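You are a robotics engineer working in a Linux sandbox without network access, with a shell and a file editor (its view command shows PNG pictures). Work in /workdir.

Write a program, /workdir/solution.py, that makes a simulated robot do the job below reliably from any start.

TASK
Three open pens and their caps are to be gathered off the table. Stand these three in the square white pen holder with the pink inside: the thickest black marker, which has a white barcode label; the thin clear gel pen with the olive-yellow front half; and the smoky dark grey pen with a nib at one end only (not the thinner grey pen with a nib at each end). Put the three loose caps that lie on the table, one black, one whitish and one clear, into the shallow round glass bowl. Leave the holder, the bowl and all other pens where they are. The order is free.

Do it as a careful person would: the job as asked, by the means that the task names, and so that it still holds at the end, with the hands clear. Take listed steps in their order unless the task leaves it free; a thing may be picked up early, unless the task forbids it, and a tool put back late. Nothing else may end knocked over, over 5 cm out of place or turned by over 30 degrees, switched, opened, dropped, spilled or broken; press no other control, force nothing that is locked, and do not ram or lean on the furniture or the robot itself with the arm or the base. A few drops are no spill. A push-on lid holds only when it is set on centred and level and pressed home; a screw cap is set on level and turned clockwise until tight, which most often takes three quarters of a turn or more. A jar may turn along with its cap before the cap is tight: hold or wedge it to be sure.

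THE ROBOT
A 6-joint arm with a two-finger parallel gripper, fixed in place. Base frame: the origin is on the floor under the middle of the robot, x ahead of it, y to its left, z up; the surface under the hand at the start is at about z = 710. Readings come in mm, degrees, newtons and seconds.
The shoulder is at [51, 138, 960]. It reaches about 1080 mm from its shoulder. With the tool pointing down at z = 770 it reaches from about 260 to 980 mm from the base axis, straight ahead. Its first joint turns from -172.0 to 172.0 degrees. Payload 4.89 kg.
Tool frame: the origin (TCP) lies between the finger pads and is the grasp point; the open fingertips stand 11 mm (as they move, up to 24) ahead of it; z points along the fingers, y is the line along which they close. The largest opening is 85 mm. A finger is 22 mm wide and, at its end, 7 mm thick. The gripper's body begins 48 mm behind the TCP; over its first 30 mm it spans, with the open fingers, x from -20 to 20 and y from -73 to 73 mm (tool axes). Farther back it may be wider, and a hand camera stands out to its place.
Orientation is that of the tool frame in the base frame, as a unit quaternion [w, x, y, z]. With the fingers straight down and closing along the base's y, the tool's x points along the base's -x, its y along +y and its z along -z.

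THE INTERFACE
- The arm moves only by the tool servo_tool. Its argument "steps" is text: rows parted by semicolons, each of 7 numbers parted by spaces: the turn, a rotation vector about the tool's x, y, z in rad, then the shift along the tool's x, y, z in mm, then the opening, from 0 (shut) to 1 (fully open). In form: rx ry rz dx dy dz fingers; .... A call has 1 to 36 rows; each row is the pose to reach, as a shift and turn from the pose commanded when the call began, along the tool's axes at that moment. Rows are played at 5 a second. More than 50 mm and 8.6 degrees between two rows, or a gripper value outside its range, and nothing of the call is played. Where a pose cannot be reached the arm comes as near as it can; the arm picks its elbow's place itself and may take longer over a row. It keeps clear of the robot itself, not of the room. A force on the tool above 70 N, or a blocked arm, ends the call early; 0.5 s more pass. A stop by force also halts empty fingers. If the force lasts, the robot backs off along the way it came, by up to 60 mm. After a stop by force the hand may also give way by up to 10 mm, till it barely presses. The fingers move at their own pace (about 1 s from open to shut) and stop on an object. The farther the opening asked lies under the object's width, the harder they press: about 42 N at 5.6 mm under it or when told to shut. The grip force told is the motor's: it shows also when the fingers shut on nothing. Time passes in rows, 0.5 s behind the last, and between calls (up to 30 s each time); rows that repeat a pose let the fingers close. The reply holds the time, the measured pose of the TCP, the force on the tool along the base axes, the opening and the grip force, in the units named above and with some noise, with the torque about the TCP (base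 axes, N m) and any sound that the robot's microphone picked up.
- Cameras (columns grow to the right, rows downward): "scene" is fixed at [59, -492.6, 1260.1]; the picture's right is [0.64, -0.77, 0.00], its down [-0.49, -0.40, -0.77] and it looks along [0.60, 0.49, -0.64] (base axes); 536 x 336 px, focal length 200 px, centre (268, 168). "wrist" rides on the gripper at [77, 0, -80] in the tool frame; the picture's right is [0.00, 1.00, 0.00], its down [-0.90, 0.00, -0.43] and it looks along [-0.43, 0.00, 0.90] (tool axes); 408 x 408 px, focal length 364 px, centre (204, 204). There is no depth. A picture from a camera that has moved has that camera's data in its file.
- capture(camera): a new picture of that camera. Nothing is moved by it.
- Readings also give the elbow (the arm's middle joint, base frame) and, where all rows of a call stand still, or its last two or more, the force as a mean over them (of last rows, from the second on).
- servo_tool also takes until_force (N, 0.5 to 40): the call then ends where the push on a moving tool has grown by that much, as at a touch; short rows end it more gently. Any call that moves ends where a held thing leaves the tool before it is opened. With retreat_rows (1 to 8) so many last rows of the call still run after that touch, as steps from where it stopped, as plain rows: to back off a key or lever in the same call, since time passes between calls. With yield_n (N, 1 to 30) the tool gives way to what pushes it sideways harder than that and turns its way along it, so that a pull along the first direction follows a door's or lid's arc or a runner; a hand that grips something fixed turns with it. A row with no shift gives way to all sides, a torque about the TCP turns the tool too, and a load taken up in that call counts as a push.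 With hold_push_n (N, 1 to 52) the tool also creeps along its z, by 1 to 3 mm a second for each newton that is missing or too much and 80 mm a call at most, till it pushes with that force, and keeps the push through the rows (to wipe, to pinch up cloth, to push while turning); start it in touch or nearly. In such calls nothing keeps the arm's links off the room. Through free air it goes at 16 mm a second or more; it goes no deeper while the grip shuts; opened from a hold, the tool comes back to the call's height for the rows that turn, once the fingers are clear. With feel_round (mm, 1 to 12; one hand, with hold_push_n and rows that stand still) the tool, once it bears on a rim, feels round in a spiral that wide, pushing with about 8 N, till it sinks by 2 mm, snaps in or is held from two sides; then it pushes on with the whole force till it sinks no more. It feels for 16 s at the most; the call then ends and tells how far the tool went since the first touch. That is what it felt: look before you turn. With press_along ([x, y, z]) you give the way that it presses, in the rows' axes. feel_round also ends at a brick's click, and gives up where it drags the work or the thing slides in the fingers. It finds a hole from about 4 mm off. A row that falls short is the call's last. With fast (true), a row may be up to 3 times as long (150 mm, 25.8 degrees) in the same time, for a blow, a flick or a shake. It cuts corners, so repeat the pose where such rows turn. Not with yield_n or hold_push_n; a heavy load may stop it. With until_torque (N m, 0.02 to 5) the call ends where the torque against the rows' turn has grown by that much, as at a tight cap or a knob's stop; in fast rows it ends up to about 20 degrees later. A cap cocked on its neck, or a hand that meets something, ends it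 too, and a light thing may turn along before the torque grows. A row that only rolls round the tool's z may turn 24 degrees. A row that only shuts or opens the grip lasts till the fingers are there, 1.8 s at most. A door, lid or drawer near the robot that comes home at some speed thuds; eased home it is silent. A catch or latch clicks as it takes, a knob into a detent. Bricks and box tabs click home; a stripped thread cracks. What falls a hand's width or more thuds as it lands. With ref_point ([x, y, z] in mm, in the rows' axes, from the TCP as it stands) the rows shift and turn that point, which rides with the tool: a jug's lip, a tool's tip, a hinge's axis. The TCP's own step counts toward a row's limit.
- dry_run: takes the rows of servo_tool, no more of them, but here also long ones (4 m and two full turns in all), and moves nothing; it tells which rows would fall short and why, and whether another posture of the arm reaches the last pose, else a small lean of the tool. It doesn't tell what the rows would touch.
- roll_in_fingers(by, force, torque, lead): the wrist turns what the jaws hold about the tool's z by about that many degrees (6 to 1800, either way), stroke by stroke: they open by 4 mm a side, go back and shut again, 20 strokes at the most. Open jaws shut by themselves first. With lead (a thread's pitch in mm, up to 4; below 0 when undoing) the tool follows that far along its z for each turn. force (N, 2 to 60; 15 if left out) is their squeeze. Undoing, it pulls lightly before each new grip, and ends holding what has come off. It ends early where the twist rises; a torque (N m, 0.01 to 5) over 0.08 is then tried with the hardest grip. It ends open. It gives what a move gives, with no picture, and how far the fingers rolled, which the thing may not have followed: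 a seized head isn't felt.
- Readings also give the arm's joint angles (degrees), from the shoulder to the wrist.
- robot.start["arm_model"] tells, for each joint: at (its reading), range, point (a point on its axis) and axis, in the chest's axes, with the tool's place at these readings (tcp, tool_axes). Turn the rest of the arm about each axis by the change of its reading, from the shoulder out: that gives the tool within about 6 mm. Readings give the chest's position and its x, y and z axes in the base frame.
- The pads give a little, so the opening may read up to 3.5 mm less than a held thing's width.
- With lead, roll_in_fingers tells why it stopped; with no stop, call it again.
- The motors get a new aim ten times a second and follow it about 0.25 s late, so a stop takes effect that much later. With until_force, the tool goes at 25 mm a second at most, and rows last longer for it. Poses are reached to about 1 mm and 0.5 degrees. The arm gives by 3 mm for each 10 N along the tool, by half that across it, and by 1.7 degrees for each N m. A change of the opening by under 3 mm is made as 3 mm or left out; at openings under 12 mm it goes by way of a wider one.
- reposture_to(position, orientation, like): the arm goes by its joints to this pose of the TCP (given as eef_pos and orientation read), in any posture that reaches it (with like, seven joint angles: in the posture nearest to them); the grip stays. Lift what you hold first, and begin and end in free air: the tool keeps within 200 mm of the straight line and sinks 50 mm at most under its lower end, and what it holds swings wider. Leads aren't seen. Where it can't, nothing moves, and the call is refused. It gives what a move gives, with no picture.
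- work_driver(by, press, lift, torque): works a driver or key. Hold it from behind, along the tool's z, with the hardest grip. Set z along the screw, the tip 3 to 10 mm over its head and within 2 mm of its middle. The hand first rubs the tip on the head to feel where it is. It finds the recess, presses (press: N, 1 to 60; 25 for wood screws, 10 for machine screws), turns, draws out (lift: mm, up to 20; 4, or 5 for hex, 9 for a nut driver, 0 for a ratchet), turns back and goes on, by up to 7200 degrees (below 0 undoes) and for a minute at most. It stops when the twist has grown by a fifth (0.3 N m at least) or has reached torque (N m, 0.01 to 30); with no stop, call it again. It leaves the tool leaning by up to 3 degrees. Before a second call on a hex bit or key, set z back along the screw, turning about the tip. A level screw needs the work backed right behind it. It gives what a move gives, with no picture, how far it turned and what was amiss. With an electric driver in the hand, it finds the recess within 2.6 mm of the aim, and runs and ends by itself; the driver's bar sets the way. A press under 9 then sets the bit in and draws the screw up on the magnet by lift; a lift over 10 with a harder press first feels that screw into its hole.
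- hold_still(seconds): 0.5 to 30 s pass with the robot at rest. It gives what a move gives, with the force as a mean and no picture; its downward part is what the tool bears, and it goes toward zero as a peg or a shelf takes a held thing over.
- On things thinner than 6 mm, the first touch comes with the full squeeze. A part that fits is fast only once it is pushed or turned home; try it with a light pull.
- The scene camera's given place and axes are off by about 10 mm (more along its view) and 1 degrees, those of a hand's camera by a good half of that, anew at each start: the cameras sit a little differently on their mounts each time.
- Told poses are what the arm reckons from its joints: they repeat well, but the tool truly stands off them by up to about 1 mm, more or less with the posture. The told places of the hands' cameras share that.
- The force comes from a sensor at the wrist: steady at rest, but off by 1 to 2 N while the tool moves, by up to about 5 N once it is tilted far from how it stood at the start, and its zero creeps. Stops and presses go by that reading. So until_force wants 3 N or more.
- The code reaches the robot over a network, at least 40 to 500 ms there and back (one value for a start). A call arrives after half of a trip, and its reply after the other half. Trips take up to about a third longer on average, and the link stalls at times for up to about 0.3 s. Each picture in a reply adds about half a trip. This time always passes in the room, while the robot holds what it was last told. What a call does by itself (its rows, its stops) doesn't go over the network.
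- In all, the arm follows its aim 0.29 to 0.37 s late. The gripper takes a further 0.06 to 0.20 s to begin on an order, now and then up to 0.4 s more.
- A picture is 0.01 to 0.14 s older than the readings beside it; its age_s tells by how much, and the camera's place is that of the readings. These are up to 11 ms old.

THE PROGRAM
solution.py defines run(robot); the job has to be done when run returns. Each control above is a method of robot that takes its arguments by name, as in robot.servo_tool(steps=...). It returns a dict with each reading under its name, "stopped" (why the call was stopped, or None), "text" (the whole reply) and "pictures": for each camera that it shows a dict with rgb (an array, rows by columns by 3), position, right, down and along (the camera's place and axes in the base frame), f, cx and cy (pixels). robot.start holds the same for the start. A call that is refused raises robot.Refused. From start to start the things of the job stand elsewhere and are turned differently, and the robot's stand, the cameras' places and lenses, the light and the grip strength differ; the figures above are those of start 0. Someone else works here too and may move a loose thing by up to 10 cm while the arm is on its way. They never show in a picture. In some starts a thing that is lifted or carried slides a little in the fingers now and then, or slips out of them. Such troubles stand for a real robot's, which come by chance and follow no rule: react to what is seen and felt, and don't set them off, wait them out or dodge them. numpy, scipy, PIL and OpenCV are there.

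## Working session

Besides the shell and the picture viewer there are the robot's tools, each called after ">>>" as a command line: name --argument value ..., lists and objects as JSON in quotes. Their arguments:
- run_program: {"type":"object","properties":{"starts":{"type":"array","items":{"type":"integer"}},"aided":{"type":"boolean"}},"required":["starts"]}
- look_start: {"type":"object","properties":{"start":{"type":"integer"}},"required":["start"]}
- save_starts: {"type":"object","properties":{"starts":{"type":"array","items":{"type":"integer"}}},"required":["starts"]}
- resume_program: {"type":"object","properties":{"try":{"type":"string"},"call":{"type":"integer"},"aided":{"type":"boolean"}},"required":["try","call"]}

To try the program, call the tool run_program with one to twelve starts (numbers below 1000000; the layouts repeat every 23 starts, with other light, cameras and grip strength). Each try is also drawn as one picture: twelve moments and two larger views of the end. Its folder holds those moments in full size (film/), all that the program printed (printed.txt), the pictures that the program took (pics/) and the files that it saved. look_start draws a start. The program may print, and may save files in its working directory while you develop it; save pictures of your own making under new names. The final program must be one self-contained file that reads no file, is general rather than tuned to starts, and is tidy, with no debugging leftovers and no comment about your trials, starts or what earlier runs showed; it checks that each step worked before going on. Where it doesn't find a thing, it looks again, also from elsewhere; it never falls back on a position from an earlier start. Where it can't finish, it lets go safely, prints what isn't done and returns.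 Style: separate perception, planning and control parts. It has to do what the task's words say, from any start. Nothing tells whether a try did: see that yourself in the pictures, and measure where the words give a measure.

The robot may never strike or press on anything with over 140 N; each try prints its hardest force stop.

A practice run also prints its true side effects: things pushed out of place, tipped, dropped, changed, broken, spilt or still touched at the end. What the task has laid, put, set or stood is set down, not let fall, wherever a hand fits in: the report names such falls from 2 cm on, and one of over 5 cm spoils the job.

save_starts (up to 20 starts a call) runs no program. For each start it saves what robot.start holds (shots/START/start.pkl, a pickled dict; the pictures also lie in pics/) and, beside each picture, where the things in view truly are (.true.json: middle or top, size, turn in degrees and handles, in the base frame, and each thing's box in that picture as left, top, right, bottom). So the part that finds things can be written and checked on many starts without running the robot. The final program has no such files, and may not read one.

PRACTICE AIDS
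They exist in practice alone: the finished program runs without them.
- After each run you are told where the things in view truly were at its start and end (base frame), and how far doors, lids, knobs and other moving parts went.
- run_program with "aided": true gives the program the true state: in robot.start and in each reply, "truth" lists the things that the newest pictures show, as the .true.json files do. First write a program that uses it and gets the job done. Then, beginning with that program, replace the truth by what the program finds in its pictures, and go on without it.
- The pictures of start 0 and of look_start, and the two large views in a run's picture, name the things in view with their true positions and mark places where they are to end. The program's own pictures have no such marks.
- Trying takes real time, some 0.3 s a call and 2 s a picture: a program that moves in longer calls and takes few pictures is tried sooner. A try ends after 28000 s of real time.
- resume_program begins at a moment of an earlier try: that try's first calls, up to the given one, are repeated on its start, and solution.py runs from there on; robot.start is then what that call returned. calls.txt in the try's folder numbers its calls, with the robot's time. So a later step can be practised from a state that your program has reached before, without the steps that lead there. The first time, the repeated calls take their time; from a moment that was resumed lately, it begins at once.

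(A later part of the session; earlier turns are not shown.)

View /workdir/v/a.png

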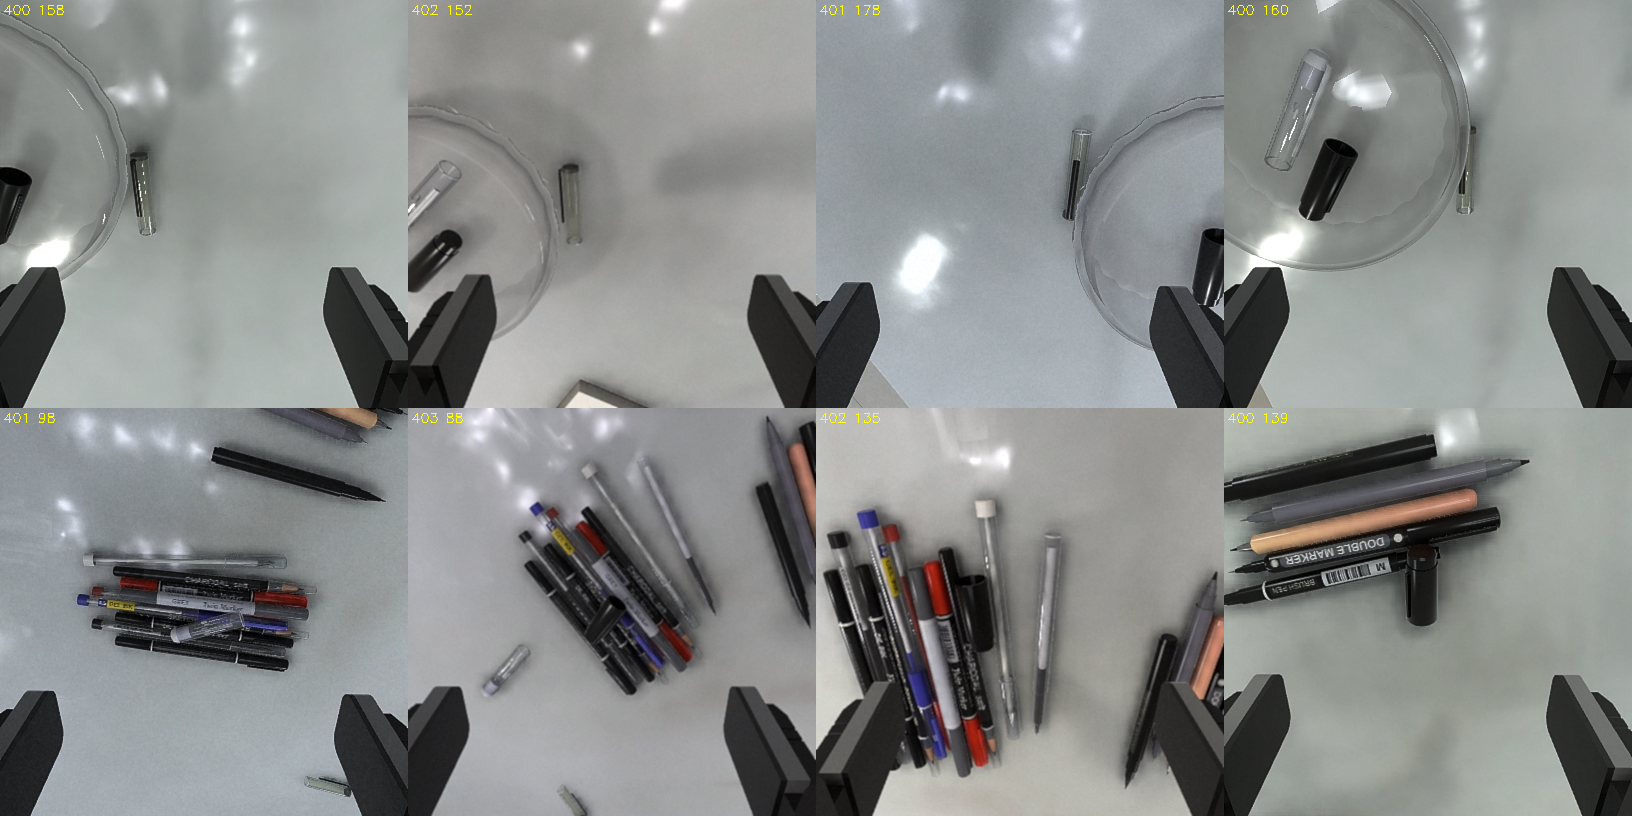

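```bash
cd /workdir && cat build.sh && wc -l src/*.py && cat src/1_head.py src/2*.py
```

```text
#!/bin/bash
cd /workdir; cat src/[1-5]_*.py > P.py
if [ "$1" = final ]; then cp P.py solution.py; elif [ "$1" = inject ]; then cat P.py src/shim.py src/inject.py > solution.py; else cat P.py src/shim.py > solution.py; fi
python3 -c "import P, solution"; rm -f dev.txt
  125 src/1_head.py
  460 src/2_perception.py
  296 src/3_planning.py
  110 src/4_control.py
  335 src/5_job.py
   27 src/inject.py
   71 src/shim.py
 1424 total
"""Stands three open pens in the pen holder and lays three loose caps in the glass bowl.

Lengths are in mm and angles in degrees, in the base frame unless told otherwise.
The parts: what the things look like, perception, planning, control, and the job.
"""
from contextlib import suppress
from dataclasses import dataclass, replace
from functools import cached_property, lru_cache, partial

import cv2
import numpy as np
from scipy.optimize import least_squares
from scipy.spatial.transform import Rotation

TABLE = 710.0
OPEN = 85.0
UP = np.array([0.0, 0.0, 1.0])


class Trouble(Exception):
    """A step did not work."""


class Slipped(Trouble):
    """The held thing has left the fingers."""


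class OutOfReach(Trouble):
    """The arm cannot take up a pose."""


class NotFound(Trouble):
    """A whole search has not turned a thing up."""


def heading(angle):
    """The level unit vector at this angle from the base's x."""
    return np.array([np.cos(np.radians(angle)), np.sin(np.radians(angle)), 0.0])


def bearing(vector):
    return np.degrees(np.arctan2(vector[1], vector[0]))


def wrap(angle, period=360):
    return (angle + period / 2) % period - period / 2


def at_height(point, height):
    """The point so high over the table at this place."""
    return np.array([point[0], point[1], TABLE + height])


def apart(a, b):
    """The level distance between two points."""
    return float(np.hypot(a[0] - b[0], a[1] - b[1]))


# ======================================================================================
# The things
# ======================================================================================

@dataclass(frozen=True)
class Stick:
    """A pen or a cap. Its axis runs to the nib, or to the cap's mouth.

    Each look (one for each way it may have rolled) is a list of bands, painted in order:
    from, to (along the axis), right, left (across it), brightness against the bare table,
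    the tolerance of that, and yellowness. The first band is the one that is sought first.
    """
    name: str
    length: float
    width: float
    sure: float         # the score at which a close look is believed
    grips: tuple        # places along the axis where it can be taken, the best first
    looks: tuple
    opaque: bool = False
    glossy: bool = False    # lamps draw bright lines on it


def rolled(bands, radius, roll):
    """What shows from above of bands that are wrapped round a barrel; its sides get less light."""
    shade = .7 + .3 * np.cos(np.radians(roll))
    edges = [radius * np.sin(np.radians(np.clip(np.add(band[2:4], roll), -90, 90))) for band in bands]
    return tuple((*band[:2], right, left, shade * band[4], *band[5:])
                 for band, (right, left) in zip(bands, edges) if left - right > .5)


_MARKER = ((26.5, 35, -8, 8, .2, .12, 0), (-61, -52, -8, 8, .24, .14, -.01),
           (-52.5, 26.5, -8, 8, .18, .12, 0), (35, 45, -6, 6, .17, .1, 0),
           (45, 53, -4, 4, .2, .12, 0), (53, 60, -1.5, 1.5, .25, .15, 0))
_LABEL = ((-52.5, 26.5, -56, 56, 1.15, .3, -.02), (-45, -23, -30, 30, .65, .2, -.02),
          (-15, -9, -22, 22, .6, .3, -.01), (14, 25, -54, 0, 1.2, .3, .18))     # across it, in degrees
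_GREY_PEN = ((23, 47, -4.7, 4.7, .6, .12, -.07), (-41, 23, -5, 5, .39, .1, -.04),
             (-58, -41, -5, 5, .55, .1, -.07), (47, 51, -3.5, 3.5, .45, .12, -.04),
             (51, 56, -1.5, 1.5, .3, .12, 0))
_GEL_PEN = ((-4, 61, -2, 2, .65, .12, .32), (61, 65, -1, 1, .7, .12, .15),
            (-59, -4, -3.5, 3.5, .7, .15, .012), (-59, -4, -1.5, 1.5, .97, .15, .015),
            (-67, -59, -4, 4, .95, .15, .04))
_BLACK_CAP = ((-12, 20, -7.5, 7.5, .2, .1, 0), (-20, -12, -6, 6, .22, .12, 0))
_WHITISH_CAP = ((-21, -13, -4.7, 4.7, .97, .1, -.07), (-27, -21, -5, 5, 1.07, .1, -.04),
                (-13, 27, -6.5, 6.5, .79, .1, -.01), (-5, 26, -5, 5, .9, .1, -.015),
                (-13, -5, -4.5, 4.5, .76, .12, -.015))
_CLEAR_CAP = ((-15, 21, -4.3, 4.3, .8, .1, .045), (-22, -17, -4.3, 4.3, .45, .12, .02),
              (-17, -15, -4.3, 4.3, .62, .15, .04))
_CLIPS = ((-18, 11, -6.5, -4.5, .35, .15, 0), (-18, 11, 4.5, 6.5, .35, .15, 0),
          (-18, 11, -1.5, 1.5, .25, .15, 0))

MARKER = Stick('black marker', 122, 16, .34, (-57, 43, -48),
               tuple(_MARKER + rolled(_LABEL, 8, roll) for roll in (0, 180, -22, 22, -45, 45, -70, 70, -100, 100)),
               opaque=True)
GREY_PEN = Stick('smoky grey pen', 116, 10, .24, (-54, 46, -45), (_GREY_PEN,), glossy=True)
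GEL_PEN = Stick('olive gel pen', 134, 8, .55, (-59, 44, -48), (_GEL_PEN,))
BLACK_CAP = Stick('black cap', 38, 16, .38, (0, 11, -11), (_BLACK_CAP,), opaque=True, glossy=True)
WHITISH_CAP = Stick('whitish cap', 54, 13, .3, (-6, 15, -19), (_WHITISH_CAP,), glossy=True)
CLEAR_CAP = Stick('clear cap', 44, 10, .52, (0, 14, -14), tuple(_CLEAR_CAP + (clip,) for clip in _CLIPS))
PENS = (MARKER, GREY_PEN, GEL_PEN)
CAPS = (BLACK_CAP, WHITISH_CAP, CLEAR_CAP)

HOLDER_RIM, HOLDER_LINING, HOLDER_FLOOR = 100, 83, 4    # heights over the table
HOLDER_HALF, HOLDER_CORNER = 31.8, 9.5                  # of its opening
FILLED_HOLDER = (39, 39, 135)                           # half widths and height, with the pens
BOWL_RIM, BOWL_FLOOR, BOWL_RADIUS = 41, 7, 57


# ======================================================================================
# Perception
# ======================================================================================

def camera_axes(picture):
    axes = np.column_stack([picture[key] for key in ('right', 'down', 'along')])
    return Rotation.from_matrix(axes).as_matrix()


def tool_pose(reading):
    w, x, y, z = reading['orientation']
    return np.array(reading['eef_pos'], float), Rotation.from_quat([x, y, z, w]).as_matrix()


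@dataclass(frozen=True)
class Camera:
    """The hand's camera: its told mount in the tool frame, and what it is off by."""
    place: np.ndarray
    axes: np.ndarray
    error: np.ndarray   # a shift and a turn (rad) in its own axes

    @classmethod
    def as_told(cls, reading, picture):
        tcp, tool = tool_pose(reading)
        return cls(tool.T @ (picture['position'] - tcp), tool.T @ camera_axes(picture), np.zeros(6))


@dataclass(frozen=True)
class Sighting:
    centre: np.ndarray
    angle: float
    score: float


class View:
    """A picture of the hand's camera, with its geometry."""

    def __init__(self, picture, camera, gap=OPEN):
        told = camera_axes(picture)
        self.picture, self.camera, self.gap = picture, camera, gap
        self.rgb, self.focal = picture['rgb'], picture['f']
        self.middle = np.array([picture['cx'], picture['cy']]) - .5
        self.place = picture['position'] + told @ camera.error[:3]
        self.axes = told @ Rotation.from_rotvec(camera.error[3:]).as_matrix()
        self.tool = told @ camera.axes.T
        self.tcp = picture['position'] - self.tool @ camera.place

    def project(self, points):
        local = (points - self.place) @ self.axes
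        return self.focal * local[..., :2] / np.maximum(local[..., 2:], 1) + self.middle

    def rays(self, pixels):
        slopes = (pixels - self.middle) / self.focal
        return np.concatenate([slopes, np.ones_like(slopes[..., :1])], -1) @ self.axes.T

    def cast(self, pixels, height):
        """Where the pixels' rays meet the level plane so high over the table."""
        rays = self.rays(pixels)
        return self.place + rays * (TABLE + height - self.place[2]) / np.minimum(rays[..., 2:], -.05)

    def sample(self, image, points):
        """The image's values at a grid of points; zero outside it."""
        return cv2.remap(image, np.float32(self.project(points)), None, cv2.INTER_LINEAR)

    def pixel_size(self, point):
        return round(np.linalg.norm(point - self.place) / self.focal, 1)

    @cached_property
    def footprint(self):
        """The middle and the half width of the table area in view."""
        middle = self.cast(self.middle - (0, 15), 0)
        return middle, .72 * np.linalg.norm(middle - self.place)

    @cached_property
    def unhidden(self):
        """1 where no finger is in the way."""
        mask = np.ones(self.rgb.shape[:2], np.uint8)
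        margin = 2 if self.camera.error.any() else 12
        inner = self.gap / 2
        tip = np.sqrt(57.5 ** 2 - (inner - 5.5) ** 2) - 33
        for side in (-1, 1):
            for half, thick, front, back in ((11, 14, tip, tip - 45), (18, 45, tip - 32, -50)):
                box = [(x * (half + margin), side * y, z) for x in (-1, 1)
                       for y in (inner - margin, inner + thick + margin) for z in (front + margin, back)]
                corners = self.project(self.tcp + np.array(box) @ self.tool.T)
                cv2.fillConvexPoly(mask, cv2.convexHull(np.int32(corners.round())), 0)
        return mask

    @cached_property
    def contrast(self):
        """Brightness and yellowness of each pixel against the bare table around it."""
        rgb = np.float32(self.rgb)
        small = cv2.resize(rgb, None, fx=.25, fy=.25, interpolation=cv2.INTER_AREA)
        pitch = 4 * np.linalg.norm(self.cast(self.middle, 0) - self.place) / self.focal
        seen = cv2.resize(self.unhidden, small.shape[1::-1], interpolation=cv2.INTER_NEAREST) > 0
        light = small.mean(2)
        usual = np.median(small[seen & (light >= np.percentile(light[seen], 40))], 0) + 1
        ratio = small / usual
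        bare = seen & (ratio.mean(2) > .62) & (np.ptp(ratio, axis=2) < .12 * ratio.mean(2))
        weight = np.float32(np.dstack([bare] * 3))
        filling = (blurred(small * weight, 20 / pitch) + 1e-3 * usual) / (blurred(weight, 20 / pitch) + 1e-3)
        table = cv2.medianBlur(np.uint8(np.where(weight > 0, small, filling)), 2 * round(22 / pitch) + 1)
        table = cv2.resize(blurred(np.float32(table), 1.5), rgb.shape[1::-1])
        red, green, blue = np.moveaxis(rgb / np.maximum(table, 8), 2, 0)
        return np.dstack([(red + green + blue) / 3, (red + green) / 2 - blue])


def blurred(image, sigma):
    return cv2.GaussianBlur(image, (0, 0), sigma)


def level_grid(centre, reach, pitch, height):
    steps = np.arange(-reach, reach, pitch)
    x, y = np.meshgrid(centre[0] + steps, centre[1] + steps, indexing='ij')
    return np.dstack([x, y, np.full_like(x, TABLE + height)])


def with_detail(colour, pitch):
    """Brightness, yellowness, and brightness without its soft shadows."""
    light = np.minimum(colour[..., 0], 1.3)
    return np.dstack([light, colour[..., 1], light - blurred(light, 3 / pitch)])


def climb(scores, start, steps, rounds=14):
    """Pattern search for the best score; `scores` rates many poses at once."""
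    moves = np.array(np.meshgrid(*[(0, -1, 1)] * len(start))).reshape(len(start), -1).T
    best, steps = np.array(start, float), np.array(steps, float)
    for _ in range(rounds):
        values = scores(best + moves * steps)
        winner = np.argmax(values)
        best = best + moves[winner] * steps
        if winner == 0:
            steps /= 2
    return best, float(values[winner])


def distinct(sightings, distance):
    """The sightings, best first, without those that lie near a better one."""
    kept = []
    for sighting in sorted(sightings, key=lambda s: -s.score):
        if all(apart(sighting.centre, other.centre) > distance for other in kept):
            kept.append(sighting)
    return kept


class Chart:
    """A view as a map of a level plane: brightness, yellowness, detail, and whether it is seen."""

    def __init__(self, view, centre, reach, height, pitch, blur, dim_glints=False):
        self.pitch = float(pitch)
        self.points = level_grid(centre, reach, pitch, height)
        self.origin = np.float32(self.points[0, 0])
        self.eye = np.float32(view.place - (0, 0, TABLE + height))
        self.seen = view.sample(view.unhidden, self.points) > 0
        colour = view.sample(view.contrast, self.points)
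        colour[~self.seen] = (1, 0)
        if dim_glints:
            size = 2 * round(2.4 / pitch) + 1
            matt = cv2.morphologyEx(colour[..., 0], cv2.MORPH_OPEN, np.ones((size, size)))
            colour[..., 0] = np.minimum(colour[..., 0], matt + .15)
        self.image = np.dstack([with_detail(blurred(colour, blur / pitch), pitch), self.seen])

    def at(self, x, y):
        rows, columns = (x - self.origin[0]) / self.pitch, (y - self.origin[1]) / self.pitch
        return cv2.remap(self.image, np.float32(columns), np.float32(rows), cv2.INTER_LINEAR,
                         borderValue=(1, 0, 0, 0))


class Template:
    """One look of a stick with a margin of table, as sample points grouped into cells."""
    PITCH = .5

    def __init__(self, stick, look, blur, stride):
        end, side = stick.length / 2, stick.width / 2
        along, across = np.meshgrid(np.arange(-end - 16, end + 16.1, self.PITCH),
                                    np.arange(-side - 12, side + 12.1, self.PITCH), indexing='ij')
        band = np.full(along.shape, -1)
        for index, (back, front, right, left, *_) in enumerate(look):
            band[(along >= back) & (along <= front) & (across > right - .1) & (across < left + .1)] = index
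        body = np.float32(band >= 0)
        paint = np.float32([row[4:] for row in look] + [(1, .2, 0)])[band]
        paint[..., 0] -= (1 - body) * (.8 if stick.opaque else .5) * blurred(body, 5 / self.PITCH)
        paint = blurred(paint, blur / self.PITCH)
        radius = body.sum(1, keepdims=True) * self.PITCH / 2

        chosen = np.zeros(along.shape, bool)
        skips = [int(step / self.PITCH) for step in stride]
        chosen[tuple(slice((n - 1) % skip // 2, None, skip) for n, skip in zip(along.shape, skips))] = True
        chosen &= (np.abs(across) <= side + 4) & (np.abs(along) <= end + 10)
        self.along, self.across = np.float32(along[chosen]), np.float32(across[chosen])
        self.rise = np.float32(np.sqrt(np.maximum(radius ** 2 - across ** 2, 0))[chosen] * stick.opaque)
        self.light, self.yellow, self.detail = with_detail(paint[..., ::2], self.PITCH)[chosen].T
        self._group(band[chosen], paint[chosen, 1], end, stride[0] * stride[1])

    def _group(self, band, slack, end, point_area):
        """Cuts the bands into cells. Flanks count little, as neighbours and shadows lie there."""
        flank, beyond = -1, -2
        keys = np.column_stack([band, np.round(self.along / 18), np.sign(self.across) * (np.abs(self.across) > 3)])
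        keys[self.along > end + 4] = (beyond, 1, 0)
        keys[self.along < -end - 4] = (beyond, -1, 0)
        keys, cell, sizes = np.unique(keys, axis=0, return_inverse=True, return_counts=True)
        self.cells = np.float32((cell.reshape(-1, 1) == np.arange(len(keys))) / sizes)
        slack = slack @ self.cells
        self.tolerance = np.array([slack, .12 * slack + .25 * np.abs(self.yellow @ self.cells)])
        kind = np.select([keys[:, 0] == flank, keys[:, 0] == beyond], [.15, 1.5], 1)
        self.weight = np.float32(kind * np.minimum(sizes * point_area / 60, 1))

    def read(self, chart, poses):
        """The chart's channels at the sample points, for each pose (x, y, angle)."""
        x, y, angle = np.float32(poses).T[:, :, None]
        cos, sin = np.cos(np.radians(angle)), np.sin(np.radians(angle))
        lean = self.rise / chart.eye[2]
        return cv2.split(chart.at(x + cos * self.along - sin * self.across + lean * (x - chart.eye[0]),
                                  y + sin * self.along + cos * self.across + lean * (y - chart.eye[1])))

    def misfits(self, chart, poses):
        """A cheap measure, for weeding out most poses."""
        parts = []
        for some in np.array_split(poses, 1 + len(poses) // 8000):
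            light, yellow, _, seen = self.read(chart, some)
            off = np.minimum(np.abs(light - self.light), .3) + 2 * np.abs(yellow - self.yellow)
            parts.append((seen * off + .18 * (1 - seen)).sum(1))
        return np.concatenate(parts)

    def scores(self, chart, poses):
        """The pattern's correlation, cut down for cells of the wrong colour and for unseen parts."""
        light, yellow, detail, seen = self.read(chart, poses)
        gain = 2.25
        correlation = (detail @ self.detail + gain * yellow @ self.yellow) / np.sqrt(
            (detail ** 2 + gain * yellow ** 2 + 1e-4).sum(1) * (self.detail ** 2 + gain * self.yellow ** 2).sum())
        off = np.stack([seen * (light - self.light) @ self.cells, seen * (yellow - self.yellow) @ self.cells], 1)
        excess = np.maximum(np.abs(off) / self.tolerance - .7, 0)
        penalty = np.minimum((excess ** 2).sum(1), 3) @ self.weight
        return correlation * np.exp(-penalty / np.sqrt(self.weight.sum()) / 2) * seen.mean(1) ** 2


template = lru_cache(None)(Template)


def trial_poses(chart, stick):
    """Poses that put the stick's first band on a spot of about that colour, at all angles."""
    back, front, _, _, light, slack, yellow = stick.looks[0][0]
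    scale = np.array([1.5 * slack, .03 + .4 * abs(yellow)])
    off = np.linalg.norm((chart.image[::2, ::2, :2] - (light, yellow)) / scale, axis=2).ravel()
    table_off = np.linalg.norm((1 - light, yellow) / scale)
    best = np.argsort(off)[:2000]
    spots = chart.points[::2, ::2].reshape(-1, 3)[best[off[best] < min(1.8, .8 * table_off)]]
    angles = np.arange(0, 360, 4 if stick in PENS else 10)
    poses = spots[:, None] - (back + front) / 2 * np.array([heading(angle) for angle in angles])
    poses[..., 2] = angles
    return poses.reshape(-1, 3)


def fitted(view, stick, starts, centre, reach):
    """The sightings that result from refining each start: a pose and a look."""
    height = stick.width / 2
    pixel = view.pixel_size(at_height(centre, height))
    chart = Chart(view, centre, reach, height, max(.6, .8 * pixel), .6, stick.glossy)
    for start, look in starts:
        dense = template(stick, look, np.hypot(.6, pixel), (1.5, .5 if pixel < .8 else 1))
        (x, y, angle), score = climb(lambda poses: dense.scores(chart, poses), start, (1, 1, 240 / stick.length))
        yield Sighting(at_height((x, y), height), angle, score)


def find_sticks(view, stick, area=None):
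    """Likely places of a lying stick, best first, in the area (middle, half width) or the whole view."""
    centre, reach = area or view.footprint
    blur = np.hypot(1.5, view.pixel_size(at_height(centre, stick.width / 2)))
    chart = Chart(view, centre, reach, stick.width / 2, 1.25, 1.5, stick.glossy)
    poses = trial_poses(chart, stick)
    if not len(poses):
        return []
    rated = []
    for look in stick.looks:
        sparse = template(stick, look, blur, (stick.length / 9 + 1.5, stick.width / 2 + 2))
        kept = poses[np.argsort(sparse.misfits(chart, poses))[:2500]]
        values = template(stick, look, blur, (3, 2)).scores(chart, kept)
        for _ in range(5):
            best = kept[np.argmax(values)]
            rated.append((values.max(), best, look))
            values[(np.hypot(*(kept - best).T[:2]) < 8) & (np.abs(wrap(kept[:, 2] - best[2])) < 25)] = -1
    starts = [start for _, *start in sorted(rated, key=lambda r: -r[0])[:5 + len(stick.looks)]]
    return distinct(fitted(view, stick, starts, centre, reach), 12)


def shows_too(view, stick, sighting):
    """Tells whether another view shows something just there that is about as much like the stick."""
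    if apart(sighting.centre, view.footprint[0]) > view.footprint[1]:
        return False
    starts = [((*sighting.centre[:2], sighting.angle), look) for look in stick.looks]
    return any(other.score > .6 * sighting.score
               for other in fitted(view, stick, starts, sighting.centre, stick.length / 2 + 30))


def clutter(view, points):
    """The share of a grid of points at which the view does not show bare table."""
    light, yellow = cv2.split(view.sample(view.contrast, points))
    return np.mean((light < .6) | (np.abs(yellow) > .1))


def pink_mask(view):
    red, green, blue = np.moveaxis(blurred(np.float32(view.rgb), .7), 2, 0)
    return (red > 1.7 * green + 6) & (blue > .8 * green) & (view.unhidden > 0)


def beyond_lining(view, pixels, poses):
    """For each holder pose (x, y, angle): how far each pixel lies outside the lining that is in sight."""
    x, y, angle = np.asarray(poses).T[:, :, None]
    cos, sin = np.cos(np.radians(angle)), np.sin(np.radians(angle))
    outside = -np.inf
    for height in (HOLDER_RIM, HOLDER_LINING):
        points = view.cast(pixels, height)
        dx, dy = points[:, 0] - x, points[:, 1] - y
        a, b = np.abs([cos * dx + sin * dy, cos * dy - sin * dx]) - (HOLDER_HALF - HOLDER_CORNER)
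        outside = np.maximum(outside, np.hypot(np.maximum(a, 0), np.maximum(b, 0)) - HOLDER_CORNER)
    return outside


def pixels_near_holder(view, centre):
    columns, rows = np.meshgrid(*[np.arange(0, n, 2) for n in view.rgb.shape[1::-1]])
    pixels = np.column_stack([columns.ravel(), rows.ravel()])
    return pixels[np.linalg.norm(view.cast(pixels, HOLDER_RIM) - centre, axis=1) < 65]


def find_holders(view):
    """Fits the holder's opening round each large pink patch; pens may hide a part of it."""
    pink = pink_mask(view)
    joined = cv2.morphologyEx(np.uint8(pink), cv2.MORPH_CLOSE, np.ones((9, 9)))
    _, _, stats, middles = cv2.connectedComponentsWithStats(joined)
    found = []
    for area, middle in zip(stats[1:, cv2.CC_STAT_AREA], middles[1:]):
        centre = view.cast(middle, HOLDER_RIM - 8)
        if area * (np.linalg.norm(centre - view.place) / view.focal) ** 2 < 300:
            continue
        pixels = pixels_near_holder(view, at_height(centre, HOLDER_RIM))
        is_pink = pink[pixels[:, 1], pixels[:, 0]]
        if not is_pink.any():
            continue

        def scores(poses):
            lining = np.clip(.5 - beyond_lining(view, pixels, poses) / 1.5, 0, 1)
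            return lining @ is_pink / (is_pink.sum() + .3 * lining @ ~is_pink)

        fits = [climb(scores, (*centre[:2], angle), (5, 5, 10), 18) for angle in (0, 30, 60)]
        pose, score = max(fits, key=lambda fit: fit[1])
        found.append(Sighting(at_height(pose, HOLDER_RIM), pose[2], score))
    return distinct(found, 50)


def hidden_lining(view, holder):
    """The share of the holder's lining that should be in sight but is not; pens in it add to that."""
    pixels = pixels_near_holder(view, holder.centre)
    inside = beyond_lining(view, pixels, [(*holder.centre[:2], holder.angle)])[0] < -2
    return 1 - pink_mask(view)[pixels[inside, 1], pixels[inside, 0]].sum() / max(inside.sum(), 1)


def is_behind(holder, sighting, view):
    """Tells whether the line of sight to a place on the table runs through the holder."""
    shares = np.linspace(0, HOLDER_RIM + 20, 8)[:, None] / (view.place[2] - TABLE)
    line = sighting.centre + shares * (view.place - sighting.centre)
    return min(apart(point, holder.centre) for point in line) < HOLDER_HALF + 8


def find_bowls(view):
    """Seeks the glass rim: a thin dark circle of the bowl's size round a light, colourless patch."""
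    chart = Chart(view, *view.footprint, BOWL_RIM, 1.5, 1)
    light, yellow = np.clip(chart.image[..., 0], .6, 1.1), np.abs(chart.image[..., 1])
    curvature = np.array([np.gradient(slope) for slope in np.gradient(blurred(light, 1))])
    curvature /= np.linalg.norm(curvature, axis=(0, 1)) + .002
    curvature *= cv2.erode(np.uint8(chart.seen), np.ones((7, 7)))
    half = int(BOWL_RADIUS / chart.pitch) + 4
    offsets = np.mgrid[-half:half + 1, -half:half + 1] * chart.pitch
    ring = np.exp(-(np.hypot(*offsets) - BOWL_RADIUS) ** 2)
    ring /= ring.sum() * BOWL_RADIUS ** 2
    votes = sum(cv2.filter2D(curvature[i, j], -1, ring * offsets[i] * offsets[j], borderType=cv2.BORDER_CONSTANT)
                for i in (0, 1) for j in (0, 1))
    votes[(cv2.blur(light, (half, half)) < .7) | (cv2.blur(yellow, (half, half)) > .04)] = 0
    peaks = np.argwhere((votes > .25) & (votes == cv2.dilate(votes, np.ones((15, 15)))))
    return distinct([Sighting(chart.points[i, j], 0, votes[i, j]) for i, j in peaks], 50)


def changed_area(before, after, centre, radius):
    """How many square millimetres of a level disc differ between two views from the same pose."""
    grid = level_grid(centre, radius, 1, centre[2] - TABLE)
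    old, new = (blurred(view.sample(np.float32(view.rgb).mean(2), grid), .8) for view in (before, after))
    new *= np.median(old / (new + 1e-3))
    near, margin = np.ones((5, 5)), .08 * np.percentile(old, 80)
    differs = (new < cv2.erode(old, near) - margin) | (new > cv2.dilate(old, near) + margin)
    return int((differs & (np.linalg.norm(grid - centre, axis=2) < radius)).sum())


def peak_of(surface):
    """The row and column of a surface's peak, to a fraction of a step, or None if it is at the edge."""
    i, j = np.unravel_index(surface.argmax(), surface.shape)
    if not (0 < i < surface.shape[0] - 1 and 0 < j < surface.shape[1] - 1):
        return None
    lines = np.array([surface[i - 1:i + 2, j], surface[i, j - 1:j + 2]])
    return (i, j) + .5 * (lines[:, 2] - lines[:, 0]) / (2 * lines[:, 1] - lines[:, 0] - lines[:, 2] + 1e-9)


def match_marks(views, centre, search):
    """Dark corners near the centre that three or more views show: rows of mark, view, column, row."""
    pitch, half = .5, 12
    grid = level_grid(centre, 110, pitch, 8)
    maps = [blurred(np.float32(view.sample(view.rgb, grid)).mean(2), 1) for view in views]
    usable = [cv2.erode(view.sample(view.unhidden, grid), np.ones((27, 27)), borderValue=0) for view in views]
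    wide = half + int(search / pitch)
    rows, marks = [], 0
    for source, mask in zip(maps, usable):
        corners = cv2.goodFeaturesToTrack(source, 40, .05, 12, mask=mask, blockSize=7)
        for j, i in [] if corners is None else np.int32(corners[:, 0]):
            patch = source[i - half:i + half + 1, j - half:j + half + 1]
            if patch.min() > .6 * np.median(source):
                continue
            top, left = max(0, i - wide), max(0, j - wide)
            track = []
            for index, view in enumerate(views):
                fit = cv2.matchTemplate(maps[index][top:i + wide + 1, left:j + wide + 1], patch, cv2.TM_CCOEFF_NORMED)
                peak = peak_of(fit) if fit.max() > .88 else None
                if peak is not None:
                    spot = peak + (top + half, left + half)
                    if usable[index][tuple(np.int32(spot))]:
                        track.append((marks, index, *view.project(grid[0, 0] + (*(spot * pitch), 0))))
            if len(track) >= 3:
                rows += track
                marks += 1
    return np.array(rows)


def calibrate(views, centre):
    """The camera corrected so that marks seen from several sides agree, or None if they do not."""
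    camera = views[0].camera

    def seen_with(error):
        return [View(view.picture, replace(camera, error=error)) for view in views]

    def misses(error):
        """By how many pixels each ray misses the point where its mark's rays meet."""
        trial = seen_with(error)
        eyes = np.array([view.place for view in trial])[shot]
        rays = np.array([view.rays(tracks[:, 2:]) for view in trial])[shot, np.arange(len(shot))]
        across = np.eye(3) - rays[:, :, None] * rays[:, None] / (rays ** 2).sum(1)[:, None, None]
        normal, target = np.zeros((mark[-1] + 1, 3, 3)), np.zeros((mark[-1] + 1, 3, 1))
        np.add.at(normal, mark, across)
        np.add.at(target, mark, across @ eyes[..., None])
        sight = np.linalg.solve(normal, target)[mark] - eyes[..., None]
        return (across @ sight)[..., 0] / np.linalg.norm(sight, axis=1) * views[0].focal

    likely = np.repeat([8, .008], 3)
    error = camera.error
    for search, noise in ((30, 1), (5, .5)):
        tracks = match_marks(seen_with(error), centre, search)
        if len(tracks) < 30:
            return None
        mark, shot = np.int32(tracks[:, :2]).T
        error = least_squares(lambda e: np.r_[misses(e).ravel(), e / likely], error,
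                              x_scale=likely, loss='cauchy', f_scale=noise).x
    return replace(camera, error=error) if np.median(np.linalg.norm(misses(error), axis=1)) < .8 else None
```

```bash
cd /workdir && cat src/3*.py
```

```text
# ======================================================================================
# Planning
# ======================================================================================

FINGERTIP = np.array([0, 0, 24.2])          # of the shut fingers, in the tool frame
FINGER_HEEL = np.array([-11, 0, 24.2])      # the tip's edge that is lowest over a lying pen
FINGER_TOE = np.array([11, 0, 24.2])        # its other edge, the lowest when the pen stands
FINGER_THICKNESS = 7
HAND = np.array([(0, 0, 14, 16), (0, 0, -18, 28), (0, 42, -58, 24), (0, -42, -58, 24), (0, 0, -100, 46),
                 (77, 0, -85, 32), (0, 0, -165, 50)])       # as balls: x, y, z and radius
PEN_TILT = 25           # a pen is taken at one end, with the fingers pointing so far towards the other
HIGH, LOW = 165, 55     # carrying heights: over a filled holder, and over all else
WRIST_RANGE = 172
ROOMY = (500, 740)      # between these radii the arm can turn the hand any way

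# Where each pen's foot stands and where it crosses the rim: ahead and left of the holder's middle.
PEN_PLACES = {MARKER: ((5, 5), (20, 20)), GREY_PEN: ((8, -8), (22, -22)), GEL_PEN: ((-8, 0), (-24, 0))}
CAP_PLACES = {BLACK_CAP: (-25, -10), WHITISH_CAP: (0, 15), CLEAR_CAP: (23, -11)}
PLACE_SHIFTS = ((0, 0), (-8, -8), (-8, 8), (8, 0))      # tried in turn where a place is blocked
PEN_PLAY = 13           # the fingers open by so much, to leave a pen leaning on the rim


@dataclass(frozen=True)
class Pose:
    """Puts `anchor`, a point of the tool frame, at `point`.

    With all angles zero the fingers point down and close along the base's y. Pitch swings
    them ahead, roll swings them to the left, and yaw turns all that about the vertical.
    """
    point: np.ndarray
    yaw: float
    pitch: float = 0.0
    roll: float = 0.0
    anchor: np.ndarray = (0.0, 0.0, 0.0)

    @property
    def axes(self):
        turn = Rotation.from_euler('ZXY', [self.yaw, self.roll, -self.pitch], degrees=True)
        return turn.as_matrix() * (-1, 1, -1)

    def place_of(self, anchor):
        return self.point + self.axes @ np.subtract(anchor, self.anchor)

    def anchored(self, anchor):
        return replace(self, point=self.place_of(anchor), anchor=anchor)

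    def shifted(self, shift):
        return replace(self, point=self.point + shift)

    def raised_to(self, height):
        return replace(self, point=at_height(self.point, height))

    @property
    def height(self):
        return self.point[2] - TABLE


def base_turn(point):
    """About how far the first joint is turned when the hand is over this point."""
    arm = np.subtract(point[:2], (60, 0))
    return bearing(arm) - np.degrees(np.arcsin(min(133 / np.linalg.norm(arm), 1)))


def wrist_yaw(yaw, point, period=360):
    """The equivalent yaw that twists the wrist least over this point, kept within its range."""
    return base_turn(point) + np.clip(wrap(yaw - base_turn(point), period), -WRIST_RANGE, WRIST_RANGE)


def viewpoint(camera, target, distance, yaw, pitch=0):
    """Puts the target in the middle of the picture."""
    return Pose(target, yaw, pitch, 0, camera.place + distance * camera.axes[:, 2])


def survey_viewpoints(camera, sweep):
    """Views that cover the reach ahead and to the right; odd sweeps look between and beyond them."""
    rings = (((540, (20, -8, -36, -64)), (900, (-62, -41, -20, 1, 22))),
             ((460, (45, 6, -22, -50, -78)), (740, (-72, -51, -30, -10, 11, 32))))[sweep % 2]
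    distance, twist = ((500, 0), (420, -25))[sweep % 2]
    targets = [at_height(radius * heading(angle), 0) for radius, angles in rings for angle in angles]
    return [viewpoint(camera, target, distance, bearing(target) + twist, -5) for target in targets]


def nearby_viewpoints(camera, place):
    """Two wide views that have the place now left and now right of the fingers."""
    yaw = bearing(place)
    return [viewpoint(camera, at_height(place + 40 * heading(yaw) + aside * heading(yaw + 90), 0), 430, yaw, -5)
            for aside in (70, -70)]


def calibration_viewpoints(camera, centre):
    """Views from all sides, of differing tilt, distance and aim."""
    views = ((260, 15, 0, 45), (260, 15, 0, -45), (290, 95, 10, 35), (330, -40, -15, -45),
             (270, -90, 5, 35), (260, -160, -25, -35))
    turn = base_turn(centre)
    return [viewpoint(camera, at_height(centre + aside * heading(turn + yaw + 90), 0), distance, turn + yaw, pitch)
            for distance, yaw, pitch, aside in views]


def stick_viewpoint(camera, stick, lead, retry):
    """A close view with the hand about as it will grasp; each retry shifts the glare."""
    twist, pitch = ((0, -5), (35, 10), (-35, -20))[retry]
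    yaw = direct_grips(stick, lead)[0].pose_at(lead).yaw
    return viewpoint(camera, lead.centre, 280, wrist_yaw(yaw + twist, lead.centre), pitch)


def holder_viewpoint(camera, holder, retry):
    """A view into the holder past a pen in the hand."""
    yaw = holder_facing(holder)
    return viewpoint(camera, holder.centre + (-62, -62, 62)[retry] * heading(yaw + 90), 230, yaw)


def bowl_viewpoint(inland, bowl, retry):
    """A view of the bowl past a cap in the hand, which stays on the side away from the table's edge."""
    yaw = wrist_yaw(bearing(inland - bowl.centre) + (0, -30, 30)[retry], bowl.centre)
    return Pose(at_height(bowl.centre + 72 * heading(yaw), 145), yaw, -25, 0, FINGERTIP)


@dataclass(frozen=True)
class Grip:
    """A way to take a stick: the place along it, the hand's yaw against it, and the hand's pitch."""
    along: float
    turn: float
    pitch: float
    direct: bool    # held so, it can go straight into its container
    cost: float

    def pose_at(self, sighting):
        """The pose with the fingertips on the table on either side of the stick."""
        point = at_height(sighting.centre + self.along * heading(sighting.angle), 0)
        yaw = wrist_yaw(sighting.angle + self.turn, point)
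        return Pose(point, yaw, self.pitch, 0, FINGER_HEEL if self.pitch else FINGERTIP)


def direct_grips(stick, sighting):
    """A pen by one of its ends; a cap from straight above, with the least twist of the wrist."""
    if stick in PENS:
        return [Grip(along, 180 * (along < 0), -PEN_TILT, True, .3 * rank) for rank, along in enumerate(stick.grips)]
    turn = wrist_yaw(sighting.angle, sighting.centre, 180) - sighting.angle
    return [Grip(along, turn, 0, True, .3 * rank) for rank, along in enumerate(stick.grips)]


def spare_grips(stick):
    """Grips that only serve to move a stick to a better place."""
    places = np.linspace(min(stick.grips) + 5, max(stick.grips) - 5, 7 if stick in PENS else 3)
    return [Grip(along, turn, pitch, False, 1 + abs(along) / 100 - pitch / 80)
            for along in places for turn in (0, 180) for pitch in (0, -12, -25, -40)]


def room_beside(holder, pose):
    """How far the hand stays from the holder and the pens in it."""
    if holder is None:
        return np.inf
    balls = np.array([pose.place_of(ball) for ball in HAND[:, :3]]) - at_height(holder.centre, 0)
    local = balls @ np.column_stack([heading(holder.angle), heading(holder.angle + 90), UP])
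    return np.min(np.linalg.norm(np.maximum(np.abs(local) - FILLED_HOLDER, 0), axis=1) - HAND[:, 3])


def finger_prints(stick, grasp):
    """A grid of points where the fingertips come down, at the height of a pen's middle."""
    aside = grasp_opening(stick) / 2 + np.arange(1, FINGER_THICKNESS + 1)
    back = 3 if grasp.pitch else 11
    return np.array([[grasp.point + 5 * UP + ahead * heading(grasp.yaw) + left * heading(grasp.yaw + 90)
                      for left in (*aside, *-aside)] for ahead in np.linspace(-11, back, 8)])


def grips_to_try(stick, sighting, view, holder, misses):
    """The grips that keep off the holder; first those with bare table for the fingers, away from any misses."""
    def cost(grip):
        grasp = grip.pose_at(sighting)
        missed = sum(np.exp(-(apart(grasp.point, miss) / 15) ** 2) for miss in misses)
        return grip.cost + missed + 8 * max(clutter(view, finger_prints(stick, grasp)) - .05, 0)

    grips = direct_grips(stick, sighting) + spare_grips(stick)
    return sorted((grip for grip in grips if room_beside(holder, grip.pose_at(sighting)) > 0), key=cost)


def hover_pose(grasp, holder, retry):
    """The last view before a grasp: low, unless the holder is near; each retry shifts the glare."""
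    low = grasp.raised_to(LOW + 10)
    pose = low if room_beside(holder, low) > 60 else grasp.raised_to(HIGH)
    return pose.shifted((0, 25, -25)[retry % 3] * heading(grasp.yaw + 90))


def bare_spots(views, inland, holder):
    """Places on the table where the arm has room, the barest first."""
    spots = [inland + radius * heading(angle) for radius in (100, 160) for angle in range(0, 360, 20)]
    spots = [spot for spot in spots if ROOMY[0] < apart(spot, (0, 0)) < ROOMY[1]
             and (holder is None or apart(spot, holder.centre) > 220)]
    return sorted(spots, key=lambda spot: min(clutter(view, level_grid(spot, 90, 3, 5)) for view in views))


def aside_pose(hold, spot):
    """The pose in which a stick was taken, moved so that it lies on the spot."""
    place = hold.taken_at.shifted(spot - hold.taken_at.place_of(hold.centre))
    return replace(place, yaw=wrist_yaw(place.yaw, spot)).raised_to(0)


def grasp_opening(stick):
    """Narrow for the pens, which lie close together; wide for the caps whose angle is hard to see."""
    return stick.width + {BLACK_CAP: 8, CLEAR_CAP: 10, WHITISH_CAP: 16}.get(stick, 4.5)


def grasp_height(stick):
    """How far over the table the fingertips shut; a thick pen is taken above its neighbours."""
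    return 2.2 if stick is MARKER else .8


@dataclass(frozen=True)
class Hold:
    """How a stick lies in the fingers (its middle and axis in the tool frame), and where it was taken."""
    stick: Stick
    centre: np.ndarray
    axis: np.ndarray
    taken_at: Pose

    @classmethod
    def from_grasp(cls, stick, sighting, pose):
        """The jaws bring the stick into their middle plane as they shut. The axis is to its free end."""
        centre = pose.axes.T @ (sighting.centre - pose.place_of((0, 0, 0))) * (1, 0, 1)
        axis = pose.axes.T @ heading(sighting.angle) * (1, 0, 1)
        return cls(stick, centre, np.sign(axis[0]) * axis / np.linalg.norm(axis), pose)

    @property
    def tip(self):
        """What leads when the stick is set down: a pen's free end, or the fingertips at a cap's middle."""
        if self.stick in PENS:
            return self.centre + self.axis * self.stick.length / 2
        return FINGERTIP + (self.centre[0], 0, 0)


def holder_facing(holder, earlier=None):
    """A yaw square to the holder's side and about straight out from the robot; the earlier one if it will do."""
    outward = bearing(holder.centre)
    near = earlier if earlier is not None and abs(earlier - outward) < 55 else outward
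    return near + wrap(holder.angle - near, 90)


def standing_poses(hold, holder, yaw, attempt):
    """The pen dipped into the holder, and the pen on its floor, leaning almost against the rim."""
    foot, crossing = np.array(PEN_PLACES[hold.stick], float)
    foot = foot + PLACE_SHIFTS[attempt]
    ahead, left = np.degrees(np.arctan((crossing - foot) / (HOLDER_RIM - HOLDER_FLOOR)))
    point = holder.centre + foot[0] * heading(yaw) + foot[1] * heading(yaw + 90)
    upright = bearing(hold.axis[[2, 0]])
    dipped = Pose(at_height(point, 55), yaw, upright - 10, 0, hold.tip)
    standing = Pose(at_height(point, HOLDER_FLOOR), yaw, upright - ahead, -left, hold.tip)
    spread = (hold.stick.width + PEN_PLAY) / 2 + FINGER_THICKNESS
    lowest = min(standing.anchored(FINGER_TOE + (0, side, 0)).height for side in (spread, -spread))
    return dipped, standing.shifted(UP * max(HOLDER_RIM + 6 - lowest, -3))


def laying_pose(hold, bowl, yaw, attempt):
    """The fingertips on the bowl's floor, with the cap at a place of its own."""
    ahead, left = np.add(CAP_PLACES[hold.stick], PLACE_SHIFTS[attempt])
    point = bowl.centre + ahead * heading(yaw) + left * heading(yaw + 90)
    return Pose(at_height(point, BOWL_FLOOR), yaw, 0, 0, hold.tip)


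def roomy(pose):
    """The pose moved along its radius, with the same twist of the wrist, to where the arm has room."""
    radius = apart(pose.place_of((0, 0, 0)), (0, 0))
    moved = pose.shifted((np.clip(radius, *ROOMY) - radius) * heading(bearing(pose.point)))
    return replace(moved, yaw=pose.yaw + base_turn(moved.point) - base_turn(pose.point))


def route(start, goal):
    """The stops of a journey: up clear of everything, across (turning where there is room), and down."""
    goal = goal.anchored(start.anchor)
    turning = abs(start.yaw - goal.yaw) > 30
    if apart(start.point, goal.point) < 60 and not turning:
        return [goal]
    above = [pose.raised_to(HIGH) if pose.height < HIGH - 20 else pose for pose in (start, goal)]
    stops = [above[0], *(map(roomy, above) if turning else ()), above[1], goal]
    return [stop for last, stop in zip([start] + stops, stops)
            if np.linalg.norm(stop.point - last.point) > 1e-3 or stop.yaw != last.yaw]


def path(start, end, step, eased):
    """Poses from start to end, going round the robot's axis rather than across it."""
    def coordinates(pose):
        return np.array([np.hypot(*pose.point[:2]), bearing(pose.point), pose.point[2],
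                         pose.yaw, pose.pitch, pose.roll])

    first = coordinates(start.anchored(end.anchor))
    change = coordinates(end) - first
    turn = np.abs(change[3:]).sum()
    arc = np.radians(abs(change[1])) * max(first[0], first[0] + change[0])
    length = np.linalg.norm([change[0], arc, change[2]]) + np.radians(turn) * np.linalg.norm(end.anchor)
    count = int(np.ceil((1.5 if eased else 1) * max(length / step, turn / 8, 1)))
    shares = np.linspace(0, 1, count + 1)[1:]
    if eased:
        shares = shares ** 2 * (3 - 2 * shares)
    return [Pose(radius * heading(angle) + z * UP, yaw, pitch, roll, end.anchor)
            for radius, angle, z, yaw, pitch, roll in first + shares[:, None] * change]
```

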